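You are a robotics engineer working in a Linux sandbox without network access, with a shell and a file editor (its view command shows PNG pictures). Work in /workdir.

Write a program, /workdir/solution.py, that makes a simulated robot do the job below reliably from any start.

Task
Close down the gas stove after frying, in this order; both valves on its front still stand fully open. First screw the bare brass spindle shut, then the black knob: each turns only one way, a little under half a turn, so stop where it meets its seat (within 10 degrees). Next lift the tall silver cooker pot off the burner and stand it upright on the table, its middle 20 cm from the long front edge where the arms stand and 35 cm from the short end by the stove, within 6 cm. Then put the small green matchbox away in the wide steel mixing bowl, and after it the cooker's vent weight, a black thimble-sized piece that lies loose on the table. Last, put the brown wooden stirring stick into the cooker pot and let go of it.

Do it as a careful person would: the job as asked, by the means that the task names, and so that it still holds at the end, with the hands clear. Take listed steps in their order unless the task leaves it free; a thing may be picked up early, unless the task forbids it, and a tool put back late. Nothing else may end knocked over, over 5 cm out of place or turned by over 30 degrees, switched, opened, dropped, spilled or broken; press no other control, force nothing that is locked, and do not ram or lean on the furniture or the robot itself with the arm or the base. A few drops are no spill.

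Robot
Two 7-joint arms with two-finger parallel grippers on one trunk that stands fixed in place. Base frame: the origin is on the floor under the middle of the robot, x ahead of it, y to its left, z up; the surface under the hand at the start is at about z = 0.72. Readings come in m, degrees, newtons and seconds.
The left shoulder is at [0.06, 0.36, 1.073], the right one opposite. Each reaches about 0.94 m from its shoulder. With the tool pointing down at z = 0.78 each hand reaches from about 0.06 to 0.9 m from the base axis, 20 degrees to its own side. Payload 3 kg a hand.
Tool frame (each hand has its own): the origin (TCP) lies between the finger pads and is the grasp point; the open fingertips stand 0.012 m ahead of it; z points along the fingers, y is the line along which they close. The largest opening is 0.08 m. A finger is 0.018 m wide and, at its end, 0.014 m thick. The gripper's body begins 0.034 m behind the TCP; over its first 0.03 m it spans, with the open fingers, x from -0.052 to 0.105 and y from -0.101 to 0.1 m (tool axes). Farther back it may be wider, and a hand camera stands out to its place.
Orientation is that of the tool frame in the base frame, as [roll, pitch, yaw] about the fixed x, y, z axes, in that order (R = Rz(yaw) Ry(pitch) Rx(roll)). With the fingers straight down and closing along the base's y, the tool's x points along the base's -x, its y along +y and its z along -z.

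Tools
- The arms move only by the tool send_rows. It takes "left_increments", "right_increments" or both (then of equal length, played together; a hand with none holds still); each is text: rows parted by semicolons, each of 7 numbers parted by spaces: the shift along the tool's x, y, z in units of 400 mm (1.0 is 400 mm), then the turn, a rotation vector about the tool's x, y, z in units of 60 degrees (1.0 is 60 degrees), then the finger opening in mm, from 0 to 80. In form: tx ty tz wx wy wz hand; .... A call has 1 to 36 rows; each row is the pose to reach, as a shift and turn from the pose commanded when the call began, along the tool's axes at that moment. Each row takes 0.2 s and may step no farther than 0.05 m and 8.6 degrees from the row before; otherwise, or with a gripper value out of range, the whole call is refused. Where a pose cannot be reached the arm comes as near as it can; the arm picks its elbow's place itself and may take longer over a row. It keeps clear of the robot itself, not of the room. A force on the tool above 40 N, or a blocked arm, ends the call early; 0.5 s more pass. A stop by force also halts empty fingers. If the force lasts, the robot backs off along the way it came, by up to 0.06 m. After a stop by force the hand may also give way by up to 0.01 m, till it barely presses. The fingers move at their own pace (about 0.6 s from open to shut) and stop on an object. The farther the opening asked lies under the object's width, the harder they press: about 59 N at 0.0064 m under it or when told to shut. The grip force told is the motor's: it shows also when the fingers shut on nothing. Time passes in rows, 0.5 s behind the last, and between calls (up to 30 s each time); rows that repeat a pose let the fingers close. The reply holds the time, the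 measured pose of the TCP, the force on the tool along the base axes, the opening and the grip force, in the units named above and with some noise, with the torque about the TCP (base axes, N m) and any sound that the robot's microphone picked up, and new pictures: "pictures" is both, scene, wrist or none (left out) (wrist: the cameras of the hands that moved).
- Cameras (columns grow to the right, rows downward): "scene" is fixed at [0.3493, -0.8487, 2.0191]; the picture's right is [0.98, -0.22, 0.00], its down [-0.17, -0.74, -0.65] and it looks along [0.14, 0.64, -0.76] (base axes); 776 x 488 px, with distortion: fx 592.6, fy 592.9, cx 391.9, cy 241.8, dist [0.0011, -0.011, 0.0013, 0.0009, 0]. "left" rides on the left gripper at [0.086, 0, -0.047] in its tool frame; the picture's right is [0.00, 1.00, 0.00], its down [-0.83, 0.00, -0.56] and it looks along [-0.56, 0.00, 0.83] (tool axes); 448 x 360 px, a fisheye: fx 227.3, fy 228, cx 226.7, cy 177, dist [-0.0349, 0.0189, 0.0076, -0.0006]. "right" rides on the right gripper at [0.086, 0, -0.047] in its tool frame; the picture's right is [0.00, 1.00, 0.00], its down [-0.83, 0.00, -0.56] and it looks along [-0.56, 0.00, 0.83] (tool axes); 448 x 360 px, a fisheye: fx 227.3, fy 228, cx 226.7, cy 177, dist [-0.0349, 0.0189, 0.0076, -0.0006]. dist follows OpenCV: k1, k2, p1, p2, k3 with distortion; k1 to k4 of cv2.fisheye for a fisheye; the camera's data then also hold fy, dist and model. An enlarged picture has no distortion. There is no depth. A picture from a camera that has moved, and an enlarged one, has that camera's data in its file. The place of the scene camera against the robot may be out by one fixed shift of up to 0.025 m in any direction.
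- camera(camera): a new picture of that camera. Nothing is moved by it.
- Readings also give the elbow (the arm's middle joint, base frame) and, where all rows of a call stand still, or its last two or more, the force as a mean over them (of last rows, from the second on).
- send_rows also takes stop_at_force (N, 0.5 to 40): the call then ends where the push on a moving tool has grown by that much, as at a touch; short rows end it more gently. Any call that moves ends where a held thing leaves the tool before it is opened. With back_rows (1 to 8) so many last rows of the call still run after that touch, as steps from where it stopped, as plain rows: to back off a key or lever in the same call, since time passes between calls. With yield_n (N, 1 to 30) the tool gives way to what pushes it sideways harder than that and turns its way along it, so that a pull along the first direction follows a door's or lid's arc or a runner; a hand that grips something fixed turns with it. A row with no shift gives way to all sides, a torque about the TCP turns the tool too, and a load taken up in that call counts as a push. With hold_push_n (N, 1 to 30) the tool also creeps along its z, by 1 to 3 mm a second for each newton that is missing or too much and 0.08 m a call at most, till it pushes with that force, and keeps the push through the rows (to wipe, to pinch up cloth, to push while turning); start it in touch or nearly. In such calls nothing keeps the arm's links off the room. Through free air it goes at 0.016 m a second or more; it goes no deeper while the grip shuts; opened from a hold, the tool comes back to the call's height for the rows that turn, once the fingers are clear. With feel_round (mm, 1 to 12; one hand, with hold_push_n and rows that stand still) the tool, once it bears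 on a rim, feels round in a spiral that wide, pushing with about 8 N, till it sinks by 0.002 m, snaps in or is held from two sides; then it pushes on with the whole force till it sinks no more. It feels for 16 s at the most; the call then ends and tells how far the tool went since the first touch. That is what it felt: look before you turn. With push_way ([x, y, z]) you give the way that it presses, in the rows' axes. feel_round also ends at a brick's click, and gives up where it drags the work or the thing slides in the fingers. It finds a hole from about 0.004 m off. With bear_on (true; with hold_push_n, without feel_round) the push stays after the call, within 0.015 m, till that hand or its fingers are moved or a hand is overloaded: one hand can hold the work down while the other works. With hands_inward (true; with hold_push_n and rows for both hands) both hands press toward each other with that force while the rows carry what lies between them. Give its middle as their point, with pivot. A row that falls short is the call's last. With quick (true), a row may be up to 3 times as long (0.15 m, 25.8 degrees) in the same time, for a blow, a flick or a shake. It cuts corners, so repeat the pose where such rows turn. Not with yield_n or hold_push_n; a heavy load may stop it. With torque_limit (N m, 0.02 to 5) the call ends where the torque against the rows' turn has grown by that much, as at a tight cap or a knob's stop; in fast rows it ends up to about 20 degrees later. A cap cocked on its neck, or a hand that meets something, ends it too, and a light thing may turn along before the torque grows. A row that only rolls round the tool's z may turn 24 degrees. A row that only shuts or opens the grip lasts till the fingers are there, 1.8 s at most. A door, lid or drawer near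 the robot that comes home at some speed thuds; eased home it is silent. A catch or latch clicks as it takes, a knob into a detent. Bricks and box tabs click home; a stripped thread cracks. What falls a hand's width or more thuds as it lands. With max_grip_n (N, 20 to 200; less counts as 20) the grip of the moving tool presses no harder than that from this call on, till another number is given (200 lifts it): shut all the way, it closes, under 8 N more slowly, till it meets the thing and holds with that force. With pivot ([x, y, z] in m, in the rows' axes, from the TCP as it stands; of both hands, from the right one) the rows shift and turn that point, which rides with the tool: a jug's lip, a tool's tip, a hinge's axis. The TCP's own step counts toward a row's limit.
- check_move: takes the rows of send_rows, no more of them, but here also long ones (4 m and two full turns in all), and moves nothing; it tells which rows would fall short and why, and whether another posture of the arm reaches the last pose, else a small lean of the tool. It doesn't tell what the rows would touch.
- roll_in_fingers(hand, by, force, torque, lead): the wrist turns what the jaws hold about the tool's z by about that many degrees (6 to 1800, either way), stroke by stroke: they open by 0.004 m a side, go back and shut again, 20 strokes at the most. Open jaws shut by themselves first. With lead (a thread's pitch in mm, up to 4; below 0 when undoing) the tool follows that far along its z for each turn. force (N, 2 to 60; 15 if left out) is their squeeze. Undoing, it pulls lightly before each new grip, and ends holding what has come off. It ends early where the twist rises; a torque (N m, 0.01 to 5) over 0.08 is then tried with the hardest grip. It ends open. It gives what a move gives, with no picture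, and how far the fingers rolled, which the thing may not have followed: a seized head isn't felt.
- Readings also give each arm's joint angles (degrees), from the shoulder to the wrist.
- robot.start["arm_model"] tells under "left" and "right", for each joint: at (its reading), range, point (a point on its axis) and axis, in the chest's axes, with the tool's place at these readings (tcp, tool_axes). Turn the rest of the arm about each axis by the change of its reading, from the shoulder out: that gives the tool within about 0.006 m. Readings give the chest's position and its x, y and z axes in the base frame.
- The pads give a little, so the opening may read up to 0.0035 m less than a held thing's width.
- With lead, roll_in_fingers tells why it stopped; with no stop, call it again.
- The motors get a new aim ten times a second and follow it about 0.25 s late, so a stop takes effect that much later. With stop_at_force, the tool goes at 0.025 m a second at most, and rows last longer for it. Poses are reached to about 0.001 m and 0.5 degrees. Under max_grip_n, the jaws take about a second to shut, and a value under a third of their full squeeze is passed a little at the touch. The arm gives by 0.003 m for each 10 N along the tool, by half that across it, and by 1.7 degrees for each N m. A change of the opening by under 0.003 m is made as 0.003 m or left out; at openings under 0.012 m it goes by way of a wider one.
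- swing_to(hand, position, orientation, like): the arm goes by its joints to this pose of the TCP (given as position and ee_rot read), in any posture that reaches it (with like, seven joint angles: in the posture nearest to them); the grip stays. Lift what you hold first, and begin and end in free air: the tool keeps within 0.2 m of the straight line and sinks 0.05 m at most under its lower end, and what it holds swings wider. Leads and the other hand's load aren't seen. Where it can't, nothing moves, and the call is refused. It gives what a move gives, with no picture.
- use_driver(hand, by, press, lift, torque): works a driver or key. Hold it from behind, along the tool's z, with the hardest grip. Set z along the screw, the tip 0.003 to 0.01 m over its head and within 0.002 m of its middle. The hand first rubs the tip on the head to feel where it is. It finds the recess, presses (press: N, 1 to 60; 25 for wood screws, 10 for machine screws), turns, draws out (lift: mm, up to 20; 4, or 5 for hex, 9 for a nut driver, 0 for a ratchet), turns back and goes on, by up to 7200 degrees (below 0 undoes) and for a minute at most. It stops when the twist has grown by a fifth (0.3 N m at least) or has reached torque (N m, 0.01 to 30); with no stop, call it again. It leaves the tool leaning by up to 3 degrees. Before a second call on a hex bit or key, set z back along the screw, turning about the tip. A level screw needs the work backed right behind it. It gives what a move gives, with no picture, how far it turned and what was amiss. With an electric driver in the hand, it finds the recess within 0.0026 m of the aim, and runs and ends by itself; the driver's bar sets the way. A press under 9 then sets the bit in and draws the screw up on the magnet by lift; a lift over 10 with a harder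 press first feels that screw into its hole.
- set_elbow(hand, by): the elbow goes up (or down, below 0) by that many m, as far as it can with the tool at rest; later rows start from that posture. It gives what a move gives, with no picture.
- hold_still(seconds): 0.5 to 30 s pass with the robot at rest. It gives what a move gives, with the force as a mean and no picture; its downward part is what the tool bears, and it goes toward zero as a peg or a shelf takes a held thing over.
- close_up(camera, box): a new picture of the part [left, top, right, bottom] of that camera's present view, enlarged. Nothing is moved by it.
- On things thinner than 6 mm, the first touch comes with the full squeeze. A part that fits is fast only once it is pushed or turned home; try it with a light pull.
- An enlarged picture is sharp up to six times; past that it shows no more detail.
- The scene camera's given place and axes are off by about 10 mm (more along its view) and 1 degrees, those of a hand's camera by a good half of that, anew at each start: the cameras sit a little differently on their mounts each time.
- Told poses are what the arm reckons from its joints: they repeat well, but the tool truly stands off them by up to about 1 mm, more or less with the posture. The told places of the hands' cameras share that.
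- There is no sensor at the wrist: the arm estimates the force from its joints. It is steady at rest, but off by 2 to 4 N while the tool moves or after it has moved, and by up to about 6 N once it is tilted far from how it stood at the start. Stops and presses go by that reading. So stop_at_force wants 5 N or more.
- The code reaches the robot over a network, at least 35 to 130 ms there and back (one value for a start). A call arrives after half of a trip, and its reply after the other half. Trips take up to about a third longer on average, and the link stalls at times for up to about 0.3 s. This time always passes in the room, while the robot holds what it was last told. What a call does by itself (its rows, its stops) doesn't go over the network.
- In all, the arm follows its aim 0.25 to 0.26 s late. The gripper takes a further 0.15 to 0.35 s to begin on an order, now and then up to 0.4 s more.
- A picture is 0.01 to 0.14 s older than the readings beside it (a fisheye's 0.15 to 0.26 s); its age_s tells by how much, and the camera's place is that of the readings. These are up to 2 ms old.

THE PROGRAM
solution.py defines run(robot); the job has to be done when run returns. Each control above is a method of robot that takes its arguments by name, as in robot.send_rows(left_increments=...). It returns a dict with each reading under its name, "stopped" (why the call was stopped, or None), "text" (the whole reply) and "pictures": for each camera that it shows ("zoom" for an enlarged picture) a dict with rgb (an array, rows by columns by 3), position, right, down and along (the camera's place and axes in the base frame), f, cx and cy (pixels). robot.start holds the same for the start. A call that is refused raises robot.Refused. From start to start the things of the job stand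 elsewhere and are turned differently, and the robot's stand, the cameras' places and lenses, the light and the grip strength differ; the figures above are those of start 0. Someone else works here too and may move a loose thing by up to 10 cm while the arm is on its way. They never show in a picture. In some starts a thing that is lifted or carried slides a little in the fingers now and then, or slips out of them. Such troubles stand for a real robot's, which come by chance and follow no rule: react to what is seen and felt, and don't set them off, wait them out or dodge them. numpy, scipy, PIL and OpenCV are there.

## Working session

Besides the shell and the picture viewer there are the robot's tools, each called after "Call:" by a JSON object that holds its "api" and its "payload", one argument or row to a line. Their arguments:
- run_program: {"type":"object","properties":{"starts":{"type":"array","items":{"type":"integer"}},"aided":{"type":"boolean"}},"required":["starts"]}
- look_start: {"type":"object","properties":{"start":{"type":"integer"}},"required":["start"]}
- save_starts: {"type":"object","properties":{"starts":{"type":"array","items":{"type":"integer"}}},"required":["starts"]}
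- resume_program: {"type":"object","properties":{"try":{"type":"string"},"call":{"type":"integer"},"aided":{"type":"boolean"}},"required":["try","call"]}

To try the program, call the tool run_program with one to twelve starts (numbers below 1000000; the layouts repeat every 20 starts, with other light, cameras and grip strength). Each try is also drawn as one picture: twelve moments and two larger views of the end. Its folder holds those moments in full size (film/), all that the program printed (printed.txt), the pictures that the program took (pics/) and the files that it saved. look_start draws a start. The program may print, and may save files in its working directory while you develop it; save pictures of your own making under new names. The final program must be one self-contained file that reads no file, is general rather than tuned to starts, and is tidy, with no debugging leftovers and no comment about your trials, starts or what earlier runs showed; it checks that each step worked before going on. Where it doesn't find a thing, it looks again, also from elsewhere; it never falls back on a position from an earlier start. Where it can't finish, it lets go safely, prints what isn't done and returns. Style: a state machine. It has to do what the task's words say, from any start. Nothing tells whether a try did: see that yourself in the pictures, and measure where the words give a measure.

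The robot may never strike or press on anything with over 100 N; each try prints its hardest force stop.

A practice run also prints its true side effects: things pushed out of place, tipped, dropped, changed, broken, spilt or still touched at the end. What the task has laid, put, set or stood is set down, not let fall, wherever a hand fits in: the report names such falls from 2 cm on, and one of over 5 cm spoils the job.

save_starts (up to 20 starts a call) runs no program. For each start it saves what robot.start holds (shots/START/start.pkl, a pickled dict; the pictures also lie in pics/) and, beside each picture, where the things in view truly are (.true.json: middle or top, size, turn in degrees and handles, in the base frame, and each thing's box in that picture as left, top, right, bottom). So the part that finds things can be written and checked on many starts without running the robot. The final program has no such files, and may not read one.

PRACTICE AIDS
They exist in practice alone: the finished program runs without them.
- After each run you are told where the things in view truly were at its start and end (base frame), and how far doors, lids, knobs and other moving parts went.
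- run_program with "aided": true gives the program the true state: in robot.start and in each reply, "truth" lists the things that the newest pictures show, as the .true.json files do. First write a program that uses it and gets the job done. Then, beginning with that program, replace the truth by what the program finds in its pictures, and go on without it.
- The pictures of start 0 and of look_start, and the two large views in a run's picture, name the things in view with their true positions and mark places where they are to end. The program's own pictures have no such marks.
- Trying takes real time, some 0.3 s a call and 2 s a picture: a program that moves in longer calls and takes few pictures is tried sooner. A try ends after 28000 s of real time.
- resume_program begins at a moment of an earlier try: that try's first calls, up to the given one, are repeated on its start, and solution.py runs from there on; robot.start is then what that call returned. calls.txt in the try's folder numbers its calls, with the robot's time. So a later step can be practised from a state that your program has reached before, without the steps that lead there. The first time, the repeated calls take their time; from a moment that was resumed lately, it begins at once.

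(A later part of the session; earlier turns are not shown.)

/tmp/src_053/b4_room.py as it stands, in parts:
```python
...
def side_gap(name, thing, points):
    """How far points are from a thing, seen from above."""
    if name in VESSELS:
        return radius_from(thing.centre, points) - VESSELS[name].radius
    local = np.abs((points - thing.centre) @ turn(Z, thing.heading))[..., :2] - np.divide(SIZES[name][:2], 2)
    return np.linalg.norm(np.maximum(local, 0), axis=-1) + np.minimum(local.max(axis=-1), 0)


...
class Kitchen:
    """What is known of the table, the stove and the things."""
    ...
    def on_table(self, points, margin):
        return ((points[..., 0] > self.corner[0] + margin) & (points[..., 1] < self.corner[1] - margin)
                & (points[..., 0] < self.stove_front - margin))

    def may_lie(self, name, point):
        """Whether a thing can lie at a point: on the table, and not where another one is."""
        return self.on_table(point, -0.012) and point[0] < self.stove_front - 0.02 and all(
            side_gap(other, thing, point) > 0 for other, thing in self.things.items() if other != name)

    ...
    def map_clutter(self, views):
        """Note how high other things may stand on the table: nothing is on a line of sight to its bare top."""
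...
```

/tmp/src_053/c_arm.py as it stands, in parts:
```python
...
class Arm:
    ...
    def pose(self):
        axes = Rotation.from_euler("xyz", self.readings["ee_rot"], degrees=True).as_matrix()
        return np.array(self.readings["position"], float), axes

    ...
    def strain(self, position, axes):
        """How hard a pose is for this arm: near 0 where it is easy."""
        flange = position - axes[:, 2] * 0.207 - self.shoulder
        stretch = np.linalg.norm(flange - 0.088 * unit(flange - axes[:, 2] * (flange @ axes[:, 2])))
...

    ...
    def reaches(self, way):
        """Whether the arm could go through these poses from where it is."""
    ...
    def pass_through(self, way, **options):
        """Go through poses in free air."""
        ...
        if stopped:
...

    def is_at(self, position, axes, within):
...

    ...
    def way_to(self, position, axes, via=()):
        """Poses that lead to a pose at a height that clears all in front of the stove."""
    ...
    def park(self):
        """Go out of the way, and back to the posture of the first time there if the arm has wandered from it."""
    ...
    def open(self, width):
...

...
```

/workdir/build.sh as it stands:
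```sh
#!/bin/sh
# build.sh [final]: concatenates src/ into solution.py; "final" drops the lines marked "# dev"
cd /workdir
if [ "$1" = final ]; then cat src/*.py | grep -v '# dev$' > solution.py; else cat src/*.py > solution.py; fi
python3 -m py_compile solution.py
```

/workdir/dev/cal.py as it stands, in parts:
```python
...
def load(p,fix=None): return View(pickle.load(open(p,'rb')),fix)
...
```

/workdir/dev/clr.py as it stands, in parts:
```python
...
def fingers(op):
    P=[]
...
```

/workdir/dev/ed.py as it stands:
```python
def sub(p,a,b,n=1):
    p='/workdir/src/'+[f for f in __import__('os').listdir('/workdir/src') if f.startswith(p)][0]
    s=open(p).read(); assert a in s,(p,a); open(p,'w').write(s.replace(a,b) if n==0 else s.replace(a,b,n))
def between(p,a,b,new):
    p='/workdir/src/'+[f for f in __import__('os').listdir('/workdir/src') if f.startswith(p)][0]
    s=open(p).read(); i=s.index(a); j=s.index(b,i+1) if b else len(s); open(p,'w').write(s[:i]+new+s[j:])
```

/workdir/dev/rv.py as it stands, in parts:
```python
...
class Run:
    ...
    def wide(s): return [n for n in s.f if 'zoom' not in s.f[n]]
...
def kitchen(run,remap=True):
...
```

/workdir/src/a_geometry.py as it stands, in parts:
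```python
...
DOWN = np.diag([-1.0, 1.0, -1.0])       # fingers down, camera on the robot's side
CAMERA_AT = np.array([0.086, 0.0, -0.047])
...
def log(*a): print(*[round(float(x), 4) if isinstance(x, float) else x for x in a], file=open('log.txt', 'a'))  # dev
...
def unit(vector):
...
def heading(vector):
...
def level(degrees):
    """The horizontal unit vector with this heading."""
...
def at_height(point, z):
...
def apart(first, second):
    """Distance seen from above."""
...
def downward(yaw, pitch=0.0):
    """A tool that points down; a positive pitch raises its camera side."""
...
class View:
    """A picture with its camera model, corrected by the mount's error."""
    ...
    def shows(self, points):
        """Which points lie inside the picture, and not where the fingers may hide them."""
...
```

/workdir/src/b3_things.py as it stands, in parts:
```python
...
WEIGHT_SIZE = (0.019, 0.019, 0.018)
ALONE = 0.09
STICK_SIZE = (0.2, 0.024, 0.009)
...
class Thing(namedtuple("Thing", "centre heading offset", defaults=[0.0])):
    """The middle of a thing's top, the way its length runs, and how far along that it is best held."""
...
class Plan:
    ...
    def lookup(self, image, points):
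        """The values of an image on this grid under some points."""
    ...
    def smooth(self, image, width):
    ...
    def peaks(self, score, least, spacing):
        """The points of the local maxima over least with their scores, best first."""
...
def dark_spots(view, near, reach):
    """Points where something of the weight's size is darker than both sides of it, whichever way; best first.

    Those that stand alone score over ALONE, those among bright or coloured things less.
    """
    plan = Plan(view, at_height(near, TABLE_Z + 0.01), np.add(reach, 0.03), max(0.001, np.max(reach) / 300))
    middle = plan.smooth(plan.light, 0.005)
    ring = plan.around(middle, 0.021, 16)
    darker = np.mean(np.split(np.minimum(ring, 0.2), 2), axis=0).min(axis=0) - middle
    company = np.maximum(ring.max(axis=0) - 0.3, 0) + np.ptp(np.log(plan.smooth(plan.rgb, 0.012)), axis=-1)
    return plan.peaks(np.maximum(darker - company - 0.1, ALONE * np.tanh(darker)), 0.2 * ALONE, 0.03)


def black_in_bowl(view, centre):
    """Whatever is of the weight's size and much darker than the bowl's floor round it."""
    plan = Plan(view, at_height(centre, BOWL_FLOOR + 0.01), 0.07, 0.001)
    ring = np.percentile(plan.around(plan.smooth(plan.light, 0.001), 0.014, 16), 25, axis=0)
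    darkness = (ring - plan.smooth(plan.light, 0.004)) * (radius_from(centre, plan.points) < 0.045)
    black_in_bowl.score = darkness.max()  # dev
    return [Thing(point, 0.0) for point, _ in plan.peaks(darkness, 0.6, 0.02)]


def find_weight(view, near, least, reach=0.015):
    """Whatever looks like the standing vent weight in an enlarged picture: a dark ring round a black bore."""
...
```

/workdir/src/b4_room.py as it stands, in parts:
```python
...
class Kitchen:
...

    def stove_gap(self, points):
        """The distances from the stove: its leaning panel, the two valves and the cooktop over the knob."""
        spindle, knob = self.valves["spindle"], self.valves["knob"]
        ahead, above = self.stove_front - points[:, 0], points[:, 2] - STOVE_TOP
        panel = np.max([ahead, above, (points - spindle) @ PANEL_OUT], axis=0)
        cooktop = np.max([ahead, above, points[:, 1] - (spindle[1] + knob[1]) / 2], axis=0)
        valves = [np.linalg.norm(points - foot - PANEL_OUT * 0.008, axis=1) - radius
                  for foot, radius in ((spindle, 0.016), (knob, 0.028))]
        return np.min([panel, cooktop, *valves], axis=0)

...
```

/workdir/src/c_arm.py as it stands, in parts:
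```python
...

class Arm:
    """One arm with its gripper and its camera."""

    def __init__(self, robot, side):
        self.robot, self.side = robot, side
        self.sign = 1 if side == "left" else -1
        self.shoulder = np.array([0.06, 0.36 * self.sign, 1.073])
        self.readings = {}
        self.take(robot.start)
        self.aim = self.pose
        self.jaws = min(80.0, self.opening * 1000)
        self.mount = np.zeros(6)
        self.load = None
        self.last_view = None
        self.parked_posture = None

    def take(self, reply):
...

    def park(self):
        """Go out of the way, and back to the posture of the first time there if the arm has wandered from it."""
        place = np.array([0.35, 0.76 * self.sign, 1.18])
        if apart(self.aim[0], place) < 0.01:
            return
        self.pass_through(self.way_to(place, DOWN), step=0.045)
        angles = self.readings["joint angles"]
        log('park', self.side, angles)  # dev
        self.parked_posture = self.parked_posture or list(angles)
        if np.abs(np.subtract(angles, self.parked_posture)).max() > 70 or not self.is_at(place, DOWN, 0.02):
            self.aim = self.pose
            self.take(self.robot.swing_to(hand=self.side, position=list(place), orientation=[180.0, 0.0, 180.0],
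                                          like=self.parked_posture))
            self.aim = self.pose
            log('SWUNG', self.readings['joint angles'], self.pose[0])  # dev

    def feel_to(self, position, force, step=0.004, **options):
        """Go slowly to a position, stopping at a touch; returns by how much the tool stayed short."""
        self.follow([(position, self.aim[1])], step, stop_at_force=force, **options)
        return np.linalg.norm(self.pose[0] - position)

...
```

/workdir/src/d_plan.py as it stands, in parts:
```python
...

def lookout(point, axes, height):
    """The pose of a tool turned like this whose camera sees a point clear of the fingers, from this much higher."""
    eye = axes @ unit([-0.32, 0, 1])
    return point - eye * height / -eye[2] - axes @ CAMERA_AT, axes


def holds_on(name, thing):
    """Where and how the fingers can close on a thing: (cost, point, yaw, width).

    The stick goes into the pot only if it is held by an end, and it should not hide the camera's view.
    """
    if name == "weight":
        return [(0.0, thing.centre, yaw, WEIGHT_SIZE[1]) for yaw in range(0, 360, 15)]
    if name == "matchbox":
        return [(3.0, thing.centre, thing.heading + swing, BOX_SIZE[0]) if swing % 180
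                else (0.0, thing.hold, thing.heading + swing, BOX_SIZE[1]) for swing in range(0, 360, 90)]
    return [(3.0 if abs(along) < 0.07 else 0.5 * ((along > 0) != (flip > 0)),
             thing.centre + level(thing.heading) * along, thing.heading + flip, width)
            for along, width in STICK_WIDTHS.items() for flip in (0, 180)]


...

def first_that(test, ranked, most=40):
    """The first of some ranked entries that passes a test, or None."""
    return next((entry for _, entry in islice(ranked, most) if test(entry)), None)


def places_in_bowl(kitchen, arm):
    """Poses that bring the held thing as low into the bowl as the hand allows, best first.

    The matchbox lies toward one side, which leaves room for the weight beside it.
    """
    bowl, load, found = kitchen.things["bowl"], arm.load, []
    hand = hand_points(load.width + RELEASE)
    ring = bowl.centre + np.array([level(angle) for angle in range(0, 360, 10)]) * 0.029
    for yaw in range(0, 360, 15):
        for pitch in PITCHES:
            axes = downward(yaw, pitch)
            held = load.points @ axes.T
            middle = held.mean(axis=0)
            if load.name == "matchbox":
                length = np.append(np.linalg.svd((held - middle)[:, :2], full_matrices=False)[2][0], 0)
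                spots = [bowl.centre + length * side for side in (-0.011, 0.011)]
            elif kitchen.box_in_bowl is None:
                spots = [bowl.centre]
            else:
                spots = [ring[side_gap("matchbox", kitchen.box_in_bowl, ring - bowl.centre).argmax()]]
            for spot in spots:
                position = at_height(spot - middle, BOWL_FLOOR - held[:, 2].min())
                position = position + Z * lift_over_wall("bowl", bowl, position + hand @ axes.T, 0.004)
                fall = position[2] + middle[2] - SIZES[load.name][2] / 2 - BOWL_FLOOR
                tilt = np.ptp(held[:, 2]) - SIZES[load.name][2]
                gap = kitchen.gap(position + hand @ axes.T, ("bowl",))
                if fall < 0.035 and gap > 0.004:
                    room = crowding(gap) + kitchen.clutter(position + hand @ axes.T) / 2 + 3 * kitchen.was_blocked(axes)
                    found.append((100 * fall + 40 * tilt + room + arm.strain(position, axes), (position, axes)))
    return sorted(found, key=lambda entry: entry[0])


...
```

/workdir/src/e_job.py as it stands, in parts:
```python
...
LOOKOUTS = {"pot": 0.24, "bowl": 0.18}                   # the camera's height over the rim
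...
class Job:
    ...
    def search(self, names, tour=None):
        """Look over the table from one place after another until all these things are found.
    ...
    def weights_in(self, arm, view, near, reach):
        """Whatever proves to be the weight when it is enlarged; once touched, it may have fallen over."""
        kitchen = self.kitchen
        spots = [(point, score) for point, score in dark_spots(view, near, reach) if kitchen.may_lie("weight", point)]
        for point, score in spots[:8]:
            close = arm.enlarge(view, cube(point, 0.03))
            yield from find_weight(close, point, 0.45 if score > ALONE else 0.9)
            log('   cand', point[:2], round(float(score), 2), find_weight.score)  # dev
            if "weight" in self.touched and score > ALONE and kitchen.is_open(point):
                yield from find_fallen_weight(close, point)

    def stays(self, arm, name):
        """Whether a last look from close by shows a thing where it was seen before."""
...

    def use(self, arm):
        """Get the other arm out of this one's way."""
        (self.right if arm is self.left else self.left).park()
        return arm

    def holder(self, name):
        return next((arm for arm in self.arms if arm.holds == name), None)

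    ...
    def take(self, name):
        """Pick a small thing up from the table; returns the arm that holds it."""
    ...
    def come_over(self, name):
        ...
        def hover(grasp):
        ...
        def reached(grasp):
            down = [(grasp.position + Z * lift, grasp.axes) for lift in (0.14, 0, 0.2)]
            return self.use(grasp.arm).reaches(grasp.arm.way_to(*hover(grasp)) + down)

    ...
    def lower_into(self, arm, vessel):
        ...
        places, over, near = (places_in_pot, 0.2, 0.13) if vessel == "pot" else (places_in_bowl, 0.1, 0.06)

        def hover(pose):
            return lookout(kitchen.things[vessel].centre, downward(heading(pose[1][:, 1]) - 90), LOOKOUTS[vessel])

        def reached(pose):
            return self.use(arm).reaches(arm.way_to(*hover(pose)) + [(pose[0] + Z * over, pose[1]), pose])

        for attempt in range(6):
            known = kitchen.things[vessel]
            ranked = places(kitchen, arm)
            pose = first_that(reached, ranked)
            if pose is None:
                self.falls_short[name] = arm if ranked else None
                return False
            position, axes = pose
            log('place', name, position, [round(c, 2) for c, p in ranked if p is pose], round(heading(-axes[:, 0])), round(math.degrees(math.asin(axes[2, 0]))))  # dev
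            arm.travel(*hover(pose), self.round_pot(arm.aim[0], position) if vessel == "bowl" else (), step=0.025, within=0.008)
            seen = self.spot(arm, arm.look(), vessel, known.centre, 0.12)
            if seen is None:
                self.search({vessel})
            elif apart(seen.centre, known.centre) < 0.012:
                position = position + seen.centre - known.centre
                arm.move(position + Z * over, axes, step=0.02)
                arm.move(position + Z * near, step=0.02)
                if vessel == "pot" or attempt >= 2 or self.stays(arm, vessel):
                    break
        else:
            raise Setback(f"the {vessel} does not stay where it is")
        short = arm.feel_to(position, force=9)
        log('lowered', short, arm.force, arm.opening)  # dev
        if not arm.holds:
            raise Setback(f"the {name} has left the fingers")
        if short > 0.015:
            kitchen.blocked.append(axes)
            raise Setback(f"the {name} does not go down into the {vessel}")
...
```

```bash
cd /workdir; cat > /tmp/e.py <<'E'
exec(open('/workdir/dev/ed.py').read())
between('b3','    darker = np.mean(np.split','def black_in_bowl','''    darker = np.tanh((np.mean(np.split(np.minimum(ring, 0.2), 2), axis=0).min(axis=0) - middle) / 0.6)
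    company = np.maximum(ring.max(axis=0) - 0.3, 0) + np.ptp(np.log(plan.smooth(plan.rgb, 0.012)), axis=-1)
    return plan.peaks(np.maximum(darker - 2 * company - 0.15, ALONE * darker), 0.3 * ALONE, 0.03)


''')
sub('b3','ALONE = 0.09','ALONE = 0.15')
sub('e_','''            yield from find_weight(close, point, 0.45 if score > ALONE else 0.9)''','''            yield from find_weight(close, point, 0.45 if score > ALONE and view.position[2] > 1.1 else 0.8)''')
between('c_','    def park(self)','    def feel_to','''    def park(self, lean_back=False):
        """Go out of the way, into the usual posture or into one that leaves more room in front of the shoulder."""
        place = np.array([0.35, 0.76 * self.sign, 1.18])
        if apart(self.aim[0], place) > 0.01:
            self.pass_through(self.way_to(place, DOWN), step=0.045)
            log('park', self.side, self.readings["joint angles"])  # dev
        posture, within = (LEANING_BACK, 15) if lean_back else (UPRIGHT, 70)
        if np.abs(np.subtract(self.readings["joint angles"], posture)).max() > within or not self.is_at(place, DOWN, 0.02):
            self.aim = self.pose
            self.take(self.robot.swing_to(hand=self.side, position=list(place), orientation=[180.0, 0.0, 180.0],
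                                          like=posture))
            self.aim = self.pose
            log('SWUNG', self.side, self.readings['joint angles'], self.pose[0])  # dev

''')
sub('c_','        self.parked_posture = None\n','')
sub('c_','\n\nclass Arm:','''UPRIGHT = [0, -19, -47, 116, -14, 78, -42]               # the joint angles of a parked arm
LEANING_BACK = [25, -35, -63, 114, -31, 85, -29]


class Arm:''')
between('e_','    def use(self','    def holder','''    def use(self, arm, at=None):
        """Get the other arm out of this one's way, which leads to a point if one is given."""
        other = self.right if arm is self.left else self.left
        other.park(lean_back=at is not None and apart(at, other.shoulder) < 0.35)
        return arm

''')
sub('e_','self.use(grasp.arm).reaches','self.use(grasp.arm, grasp.position).reaches')
sub('e_','return self.use(arm).reaches(arm.way_to(*hover(pose))','return self.use(arm, pose[0]).reaches(arm.way_to(*hover(pose))')
sub('e_','''            return lookout(kitchen.things[vessel].centre, downward(heading(pose[1][:, 1]) - 90), LOOKOUTS[vessel])
''','''            camera_is_raised = vessel == "bowl" and pose[1][2, 0] > 0
            axes = pose[1] if camera_is_raised else downward(heading(pose[1][:, 1]) - 90)
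            return lookout(kitchen.things[vessel].centre, axes, LOOKOUTS[vessel])
''')
sub('e_','''                if vessel == "pot" or attempt >= 2 or self.stays(arm, vessel):
                    break
''','''                break
''')
sub('e_','''        for attempt in range(6):
            known''','''        for _ in range(6):
            known''')
between('d_','def lookout','def holds_on','''def lookout(point, axes, height):
    """The pose of a tool turned like this whose camera sees a point clear of the fingers.

    The fingers are as high as when they point straight down with the camera this high over the point.
    """
    eye, camera = axes @ unit([-0.32, 0, 1]), axes @ CAMERA_AT
    return point + eye * (height + CAMERA_AT[2] + camera[2]) / eye[2] - camera, axes


''')
between('d_','def first_that','def places_in_bowl','''def first_that(test, ranked, most=120):
    """The first of some ranked entries that passes a test, or None."""
    return next((entry for _, entry in islice(ranked, most) if test(entry)), None)


''')
E
python3 /tmp/e.py; cat > /tmp/t.py <<'E'
exec(open('/workdir/dev/rv.py').read())
from multiprocessing import Pool
data=pickle.load(open('/workdir/dev/rank.pkl','rb'))
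def job(x):
    s,c,sf,b,W,vs=x
    K=Kitchen(); K.corner=c; K.stove_front=sf; K.things['bowl']=Thing(b,0)
    o=[];fa=[]
    for r,m in vs:
        v=View(r,m)
        ds=[d for d in dark_spots(v,np.array([c[0]+.22,v.position[1],.72]),(0.27,0.42)) if K.may_lie('weight',d[0])]
        fa+=[(round(float(p[0]-c[0]),2),round(float(p[1]-c[1]),2)) for p,q in ds if q>ALONE and apart(p,W)>.02 and K.on_table(p,.02)]
        if not v.shows(W): o.append('     .'); continue
        i=[(i,s) for i,(p,s) in enumerate(ds) if apart(p,W)<0.02]
        o.append('%2d(%2d)'%(i[0][0],i[0][1]*100) if i else '     -')
    return f'{s:4d} '+' '.join(o)+' '+str(fa[:4])
print('\n'.join(Pool(2).map(job,data)))
print(lookout(np.array([.3,0,.782]),downward(0),.18)[0],lookout(np.array([.3,0,.782]),downward(0,30),.18)[0])
E
python3 /tmp/t.py
```

```text
   0      -  1(51)      .      .      .      . [(0.45, -0.2), (0.45, -0.02), (0.36, -0.54), (0.36, -0.52)]
 101      -  2(47)      .      .  2(54)      . [(0.36, -0.54), (0.45, -0.43), (0.42, -0.53), (0.42, -0.57)]
 105  4(35)  3(37)      .      .      .      . [(0.41, -0.53), (0.36, -0.54), (0.45, -0.59), (0.28, -0.6)]
  11      -  2(45)      .      .      .      . [(0.35, -0.54), (0.4, -0.45), (0.4, -0.55), (0.4, -0.86)]
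  18      -  0(62)      .  0(73)      -  0(69) [(0.36, -0.54), (0.45, -0.19), (0.45, -0.42), (0.42, -0.53)]
   3      -  0(56)      .  0(46)  0(31)  0(49) [(0.36, -0.54), (0.42, -0.53), (0.41, -0.57), (0.38, -0.55)]
   2      -  3(40)      .      .      .      . [(0.36, -0.54), (0.42, -0.53), (0.41, -0.57), (0.46, -0.37)]
   4      -  0(59)      .  0(70)      .      . [(0.36, -0.54), (0.42, -0.53), (0.41, -0.45), (0.08, -0.62)]
   7      -  1(57)      .      .      .      . [(0.35, -0.54), (0.28, -0.62), (0.15, -0.62), (0.38, -0.9)]
   9      -  2(40)      .      .      .      . [(0.4, -0.45), (0.35, -0.54), (0.17, -0.63), (0.04, -0.6)]
 201      -  0(44)      .      .  0(64)      . [(0.35, -0.54), (0.41, -0.53), (0.38, -0.57), (0.36, -0.52)]
 205  1(60)  3(34)      .      .      .      . [(0.36, -0.54), (0.42, -0.53), (0.46, -0.59), (0.46, -0.37)]
 206 12( 8)  0(55)      .      .      .      . [(0.35, -0.53), (0.41, -0.52), (0.42, -0.52), (0.36, -0.52)]
 208      -  2(34)      .      .      .      . [(0.35, -0.54), (0.13, -0.68), (0.13, -0.71), (0.35, -0.52)]
 210  0(66)  2(32)      -  2(34)  0(66)  0(38) [(0.36, -0.54), (0.43, -0.53), (0.36, -0.52), (0.45, -0.42)]
 212  0(59)  0(50)  0(60)  0(59)  0(58)  0(54) [(0.45, -0.43), (0.45, -0.36), (0.46, -0.59), (0.35, -0.54)]
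 213 17( 5)  1(52)      .      .      .      . [(0.35, -0.54), (0.4, -0.45), (0.41, -0.56), (0.36, -0.52)]
 214      -  0(57)      .  0(68)  0(54)      . [(0.39, -0.57), (0.35, -0.54), (0.4, -0.45), (0.13, -0.68)]
 215      -  1(40)      .      .      .      . [(0.36, -0.53), (0.42, -0.18), (0.41, -0.45), (0.2, -0.65)]
 216      -  0(55)      .  0(65)      -      . [(0.42, -0.54), (0.36, -0.55), (0.12, -0.64), (0.46, -0.38)]
 217      -  0(53)      .      .      .      . [(0.36, -0.54), (0.41, -0.46), (0.39, -0.58), (0.28, -0.64)]
 219      -  1(50)      .      .      .      . [(0.35, -0.54), (0.4, -0.57), (0.41, -0.45), (0.39, -0.56)]
[0.3284 0.     0.915 ] [0.3981 0.     0.915 ]
```

```bash
cd /workdir; cat > /tmp/e.py <<'E'
exec(open('/workdir/dev/ed.py').read())
sub('b4','''    def stove_gap(''','''    def is_crowded(self, point):
        """Whether other things are known to stand round a point."""
        ring = point + np.array([level(angle) * 0.03 for angle in range(0, 360, 20)])
        return self.floor is not None and np.mean(self.floor.lookup(self.spare, ring) == 0) > 0.4

    def stove_gap(''')
sub('e_','''            yield from find_weight(close, point, 0.45 if score > ALONE and view.position[2] > 1.1 else 0.8)''',
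'''            far_and_alone = view.position[2] > 1.1 and score > ALONE and not kitchen.is_crowded(point)
            yield from find_weight(close, point, 0.45 if far_and_alone else 0.8)''')
between('d_','''            elif kitchen.box_in_bowl is None:''','''            for spot in spots''','')
sub('d_','''    ring = bowl.centre + np.array([level(angle) for angle in range(0, 360, 10)]) * 0.029
''','''    spots = [(0.0, bowl.centre)] if kitchen.box_in_bowl is None else spots_beside(kitchen.box_in_bowl, bowl)
''')
sub('d_','spots = [bowl.centre + length * side for side in (-0.011, 0.011)]','spots = [(0.0, bowl.centre + length * side) for side in (-0.011, 0.011)]')
sub('d_','for spot in spots:\n                position = at_height(spot - middle','for cost, spot in spots:\n                position = at_height(spot - middle')
sub('d_','found.append((100 * fall + 40 * tilt + room + arm.strain(position, axes), (position, axes)))','found.append((cost + 100 * fall + 40 * tilt + room + arm.strain(position, axes), (position, axes)))')
sub('d_','def places_in_bowl','''def spots_beside(box, bowl):
    """Places for the weight at the four sides of the matchbox in the bowl, with the cost of their narrowness."""
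    spots = [level(box.heading + swing) * 0.029 for swing in range(0, 360, 90)]
    return [(100 * max(0.0, 0.015 - side_gap("matchbox", box, spot)), bowl.centre + spot)
            for spot in spots if side_gap("matchbox", box, spot) > 0.008]


def places_in_bowl''')
E
python3 /tmp/e.py; sed -n '/^def places_in_bowl/,/return sorted/p' src/d_plan.py; cat > /tmp/t.py <<'E'
exec(open('/workdir/dev/rv.py').read())
import re
for run in sorted(glob.glob('runs/056*'))[:12]:
    K=kitchen(run,False); w=K.things.pop('weight',None)
    R=Run(run); K.map_clutter([R[n] for n in [n for n in R.wide() if n>12][:10]])
    L=open(run+'/log.txt').read()
    m=re.search(r'lies_in matchbox \[\(array\(\[([^\]]*)\]\), (-?\d+)',L); box=Thing(np.array(m[1].split(','),float),int(m[2]))
    print(run[-3:],K.is_crowded(w.centre),[int(K.is_crowded(K.corner+[*p,0])) for p in ((.36,-.54),(.42,-.53),(.41,-.57),(.45,-.43),(.435,-.533),(.44,-.484),(.396,-.505))],[round(c,2) for c,_ in spots_beside(box,K.things['bowl'])], round(np.hypot(*box.centre[:2]),3))
E
python3 /tmp/t.py | sed 's/np.float64//g'
```

```text
def places_in_bowl(kitchen, arm):
    """Poses that bring the held thing as low into the bowl as the hand allows, best first.

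    The matchbox lies toward one side, which leaves room for the weight beside it.
    """
    bowl, load, found = kitchen.things["bowl"], arm.load, []
    hand = hand_points(load.width + RELEASE)
    spots = [(0.0, bowl.centre)] if kitchen.box_in_bowl is None else spots_beside(kitchen.box_in_bowl, bowl)
    for yaw in range(0, 360, 15):
        for pitch in PITCHES:
            axes = downward(yaw, pitch)
            held = load.points @ axes.T
            middle = held.mean(axis=0)
            if load.name == "matchbox":
                length = np.append(np.linalg.svd((held - middle)[:, :2], full_matrices=False)[2][0], 0)
                spots = [(0.0, bowl.centre + length * side) for side in (-0.011, 0.011)]
            for cost, spot in spots:
                position = at_height(spot - middle, BOWL_FLOOR - held[:, 2].min())
                position = position + Z * lift_over_wall("bowl", bowl, position + hand @ axes.T, 0.004)
                fall = position[2] + middle[2] - SIZES[load.name][2] / 2 - BOWL_FLOOR
                tilt = np.ptp(held[:, 2]) - SIZES[load.name][2]
                gap = kitchen.gap(position + hand @ axes.T, ("bowl",))
                if fall < 0.035 and gap > 0.004:
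                    room = crowding(gap) + kitchen.clutter(position + hand @ axes.T) / 2 + 3 * kitchen.was_blocked(axes)
                    found.append((cost + 100 * fall + 40 * tilt + room + arm.strain(position, axes), (position, axes)))
    return sorted(found, key=lambda entry: entry[0])
220 False [0, 1, 1, 0, 1, 1, 1] [0.21, 0.0, 0.59] 0.014
222 False [0, 1, 1, 0, 1, 1, 1] [0.0, 0.05] 0.011
223 False [0, 1, 1, 0, 1, 0, 1] [0.53, 0.0, 0.27] 0.014
224 False [0, 1, 1, 0, 1, 1, 1] [0.42, 0.0, 0.38] 0.011
226 False [0, 1, 1, 0, 1, 0, 1] [0.29, 0.13, 0.51] 0.01
227 False [1, 1, 1, 0, 1, 1, 1] [0.66, 0.33, 0.47] 0.004
228 False [0, 1, 1, 0, 1, 1, 1] [0.0, 0.0] 0.013
229 False [1, 1, 1, 0, 1, 0, 1] [0.64, 0.0, 0.16] 0.015
231 False [1, 1, 1, 0, 1, 1, 1] [0.63, 0.0, 0.17] 0.014
233 False [0, 1, 1, 0, 1, 1, 1] [0.63, 0.47, 0.33] 0.005
237 False [0, 1, 1, 0, 1, 1, 1] [0.02, 0.7, 0.1] 0.011
238 False [1, 1, 1, 0, 1, 0, 1] [0.08, 0.59, 0.21] 0.01
```

```bash
cd /workdir; sed -i 's/ring) == 0) > 0.4/ring) == 0) > 0.3/' src/b4_room.py; ./build.sh
```

```text
(no output)
```

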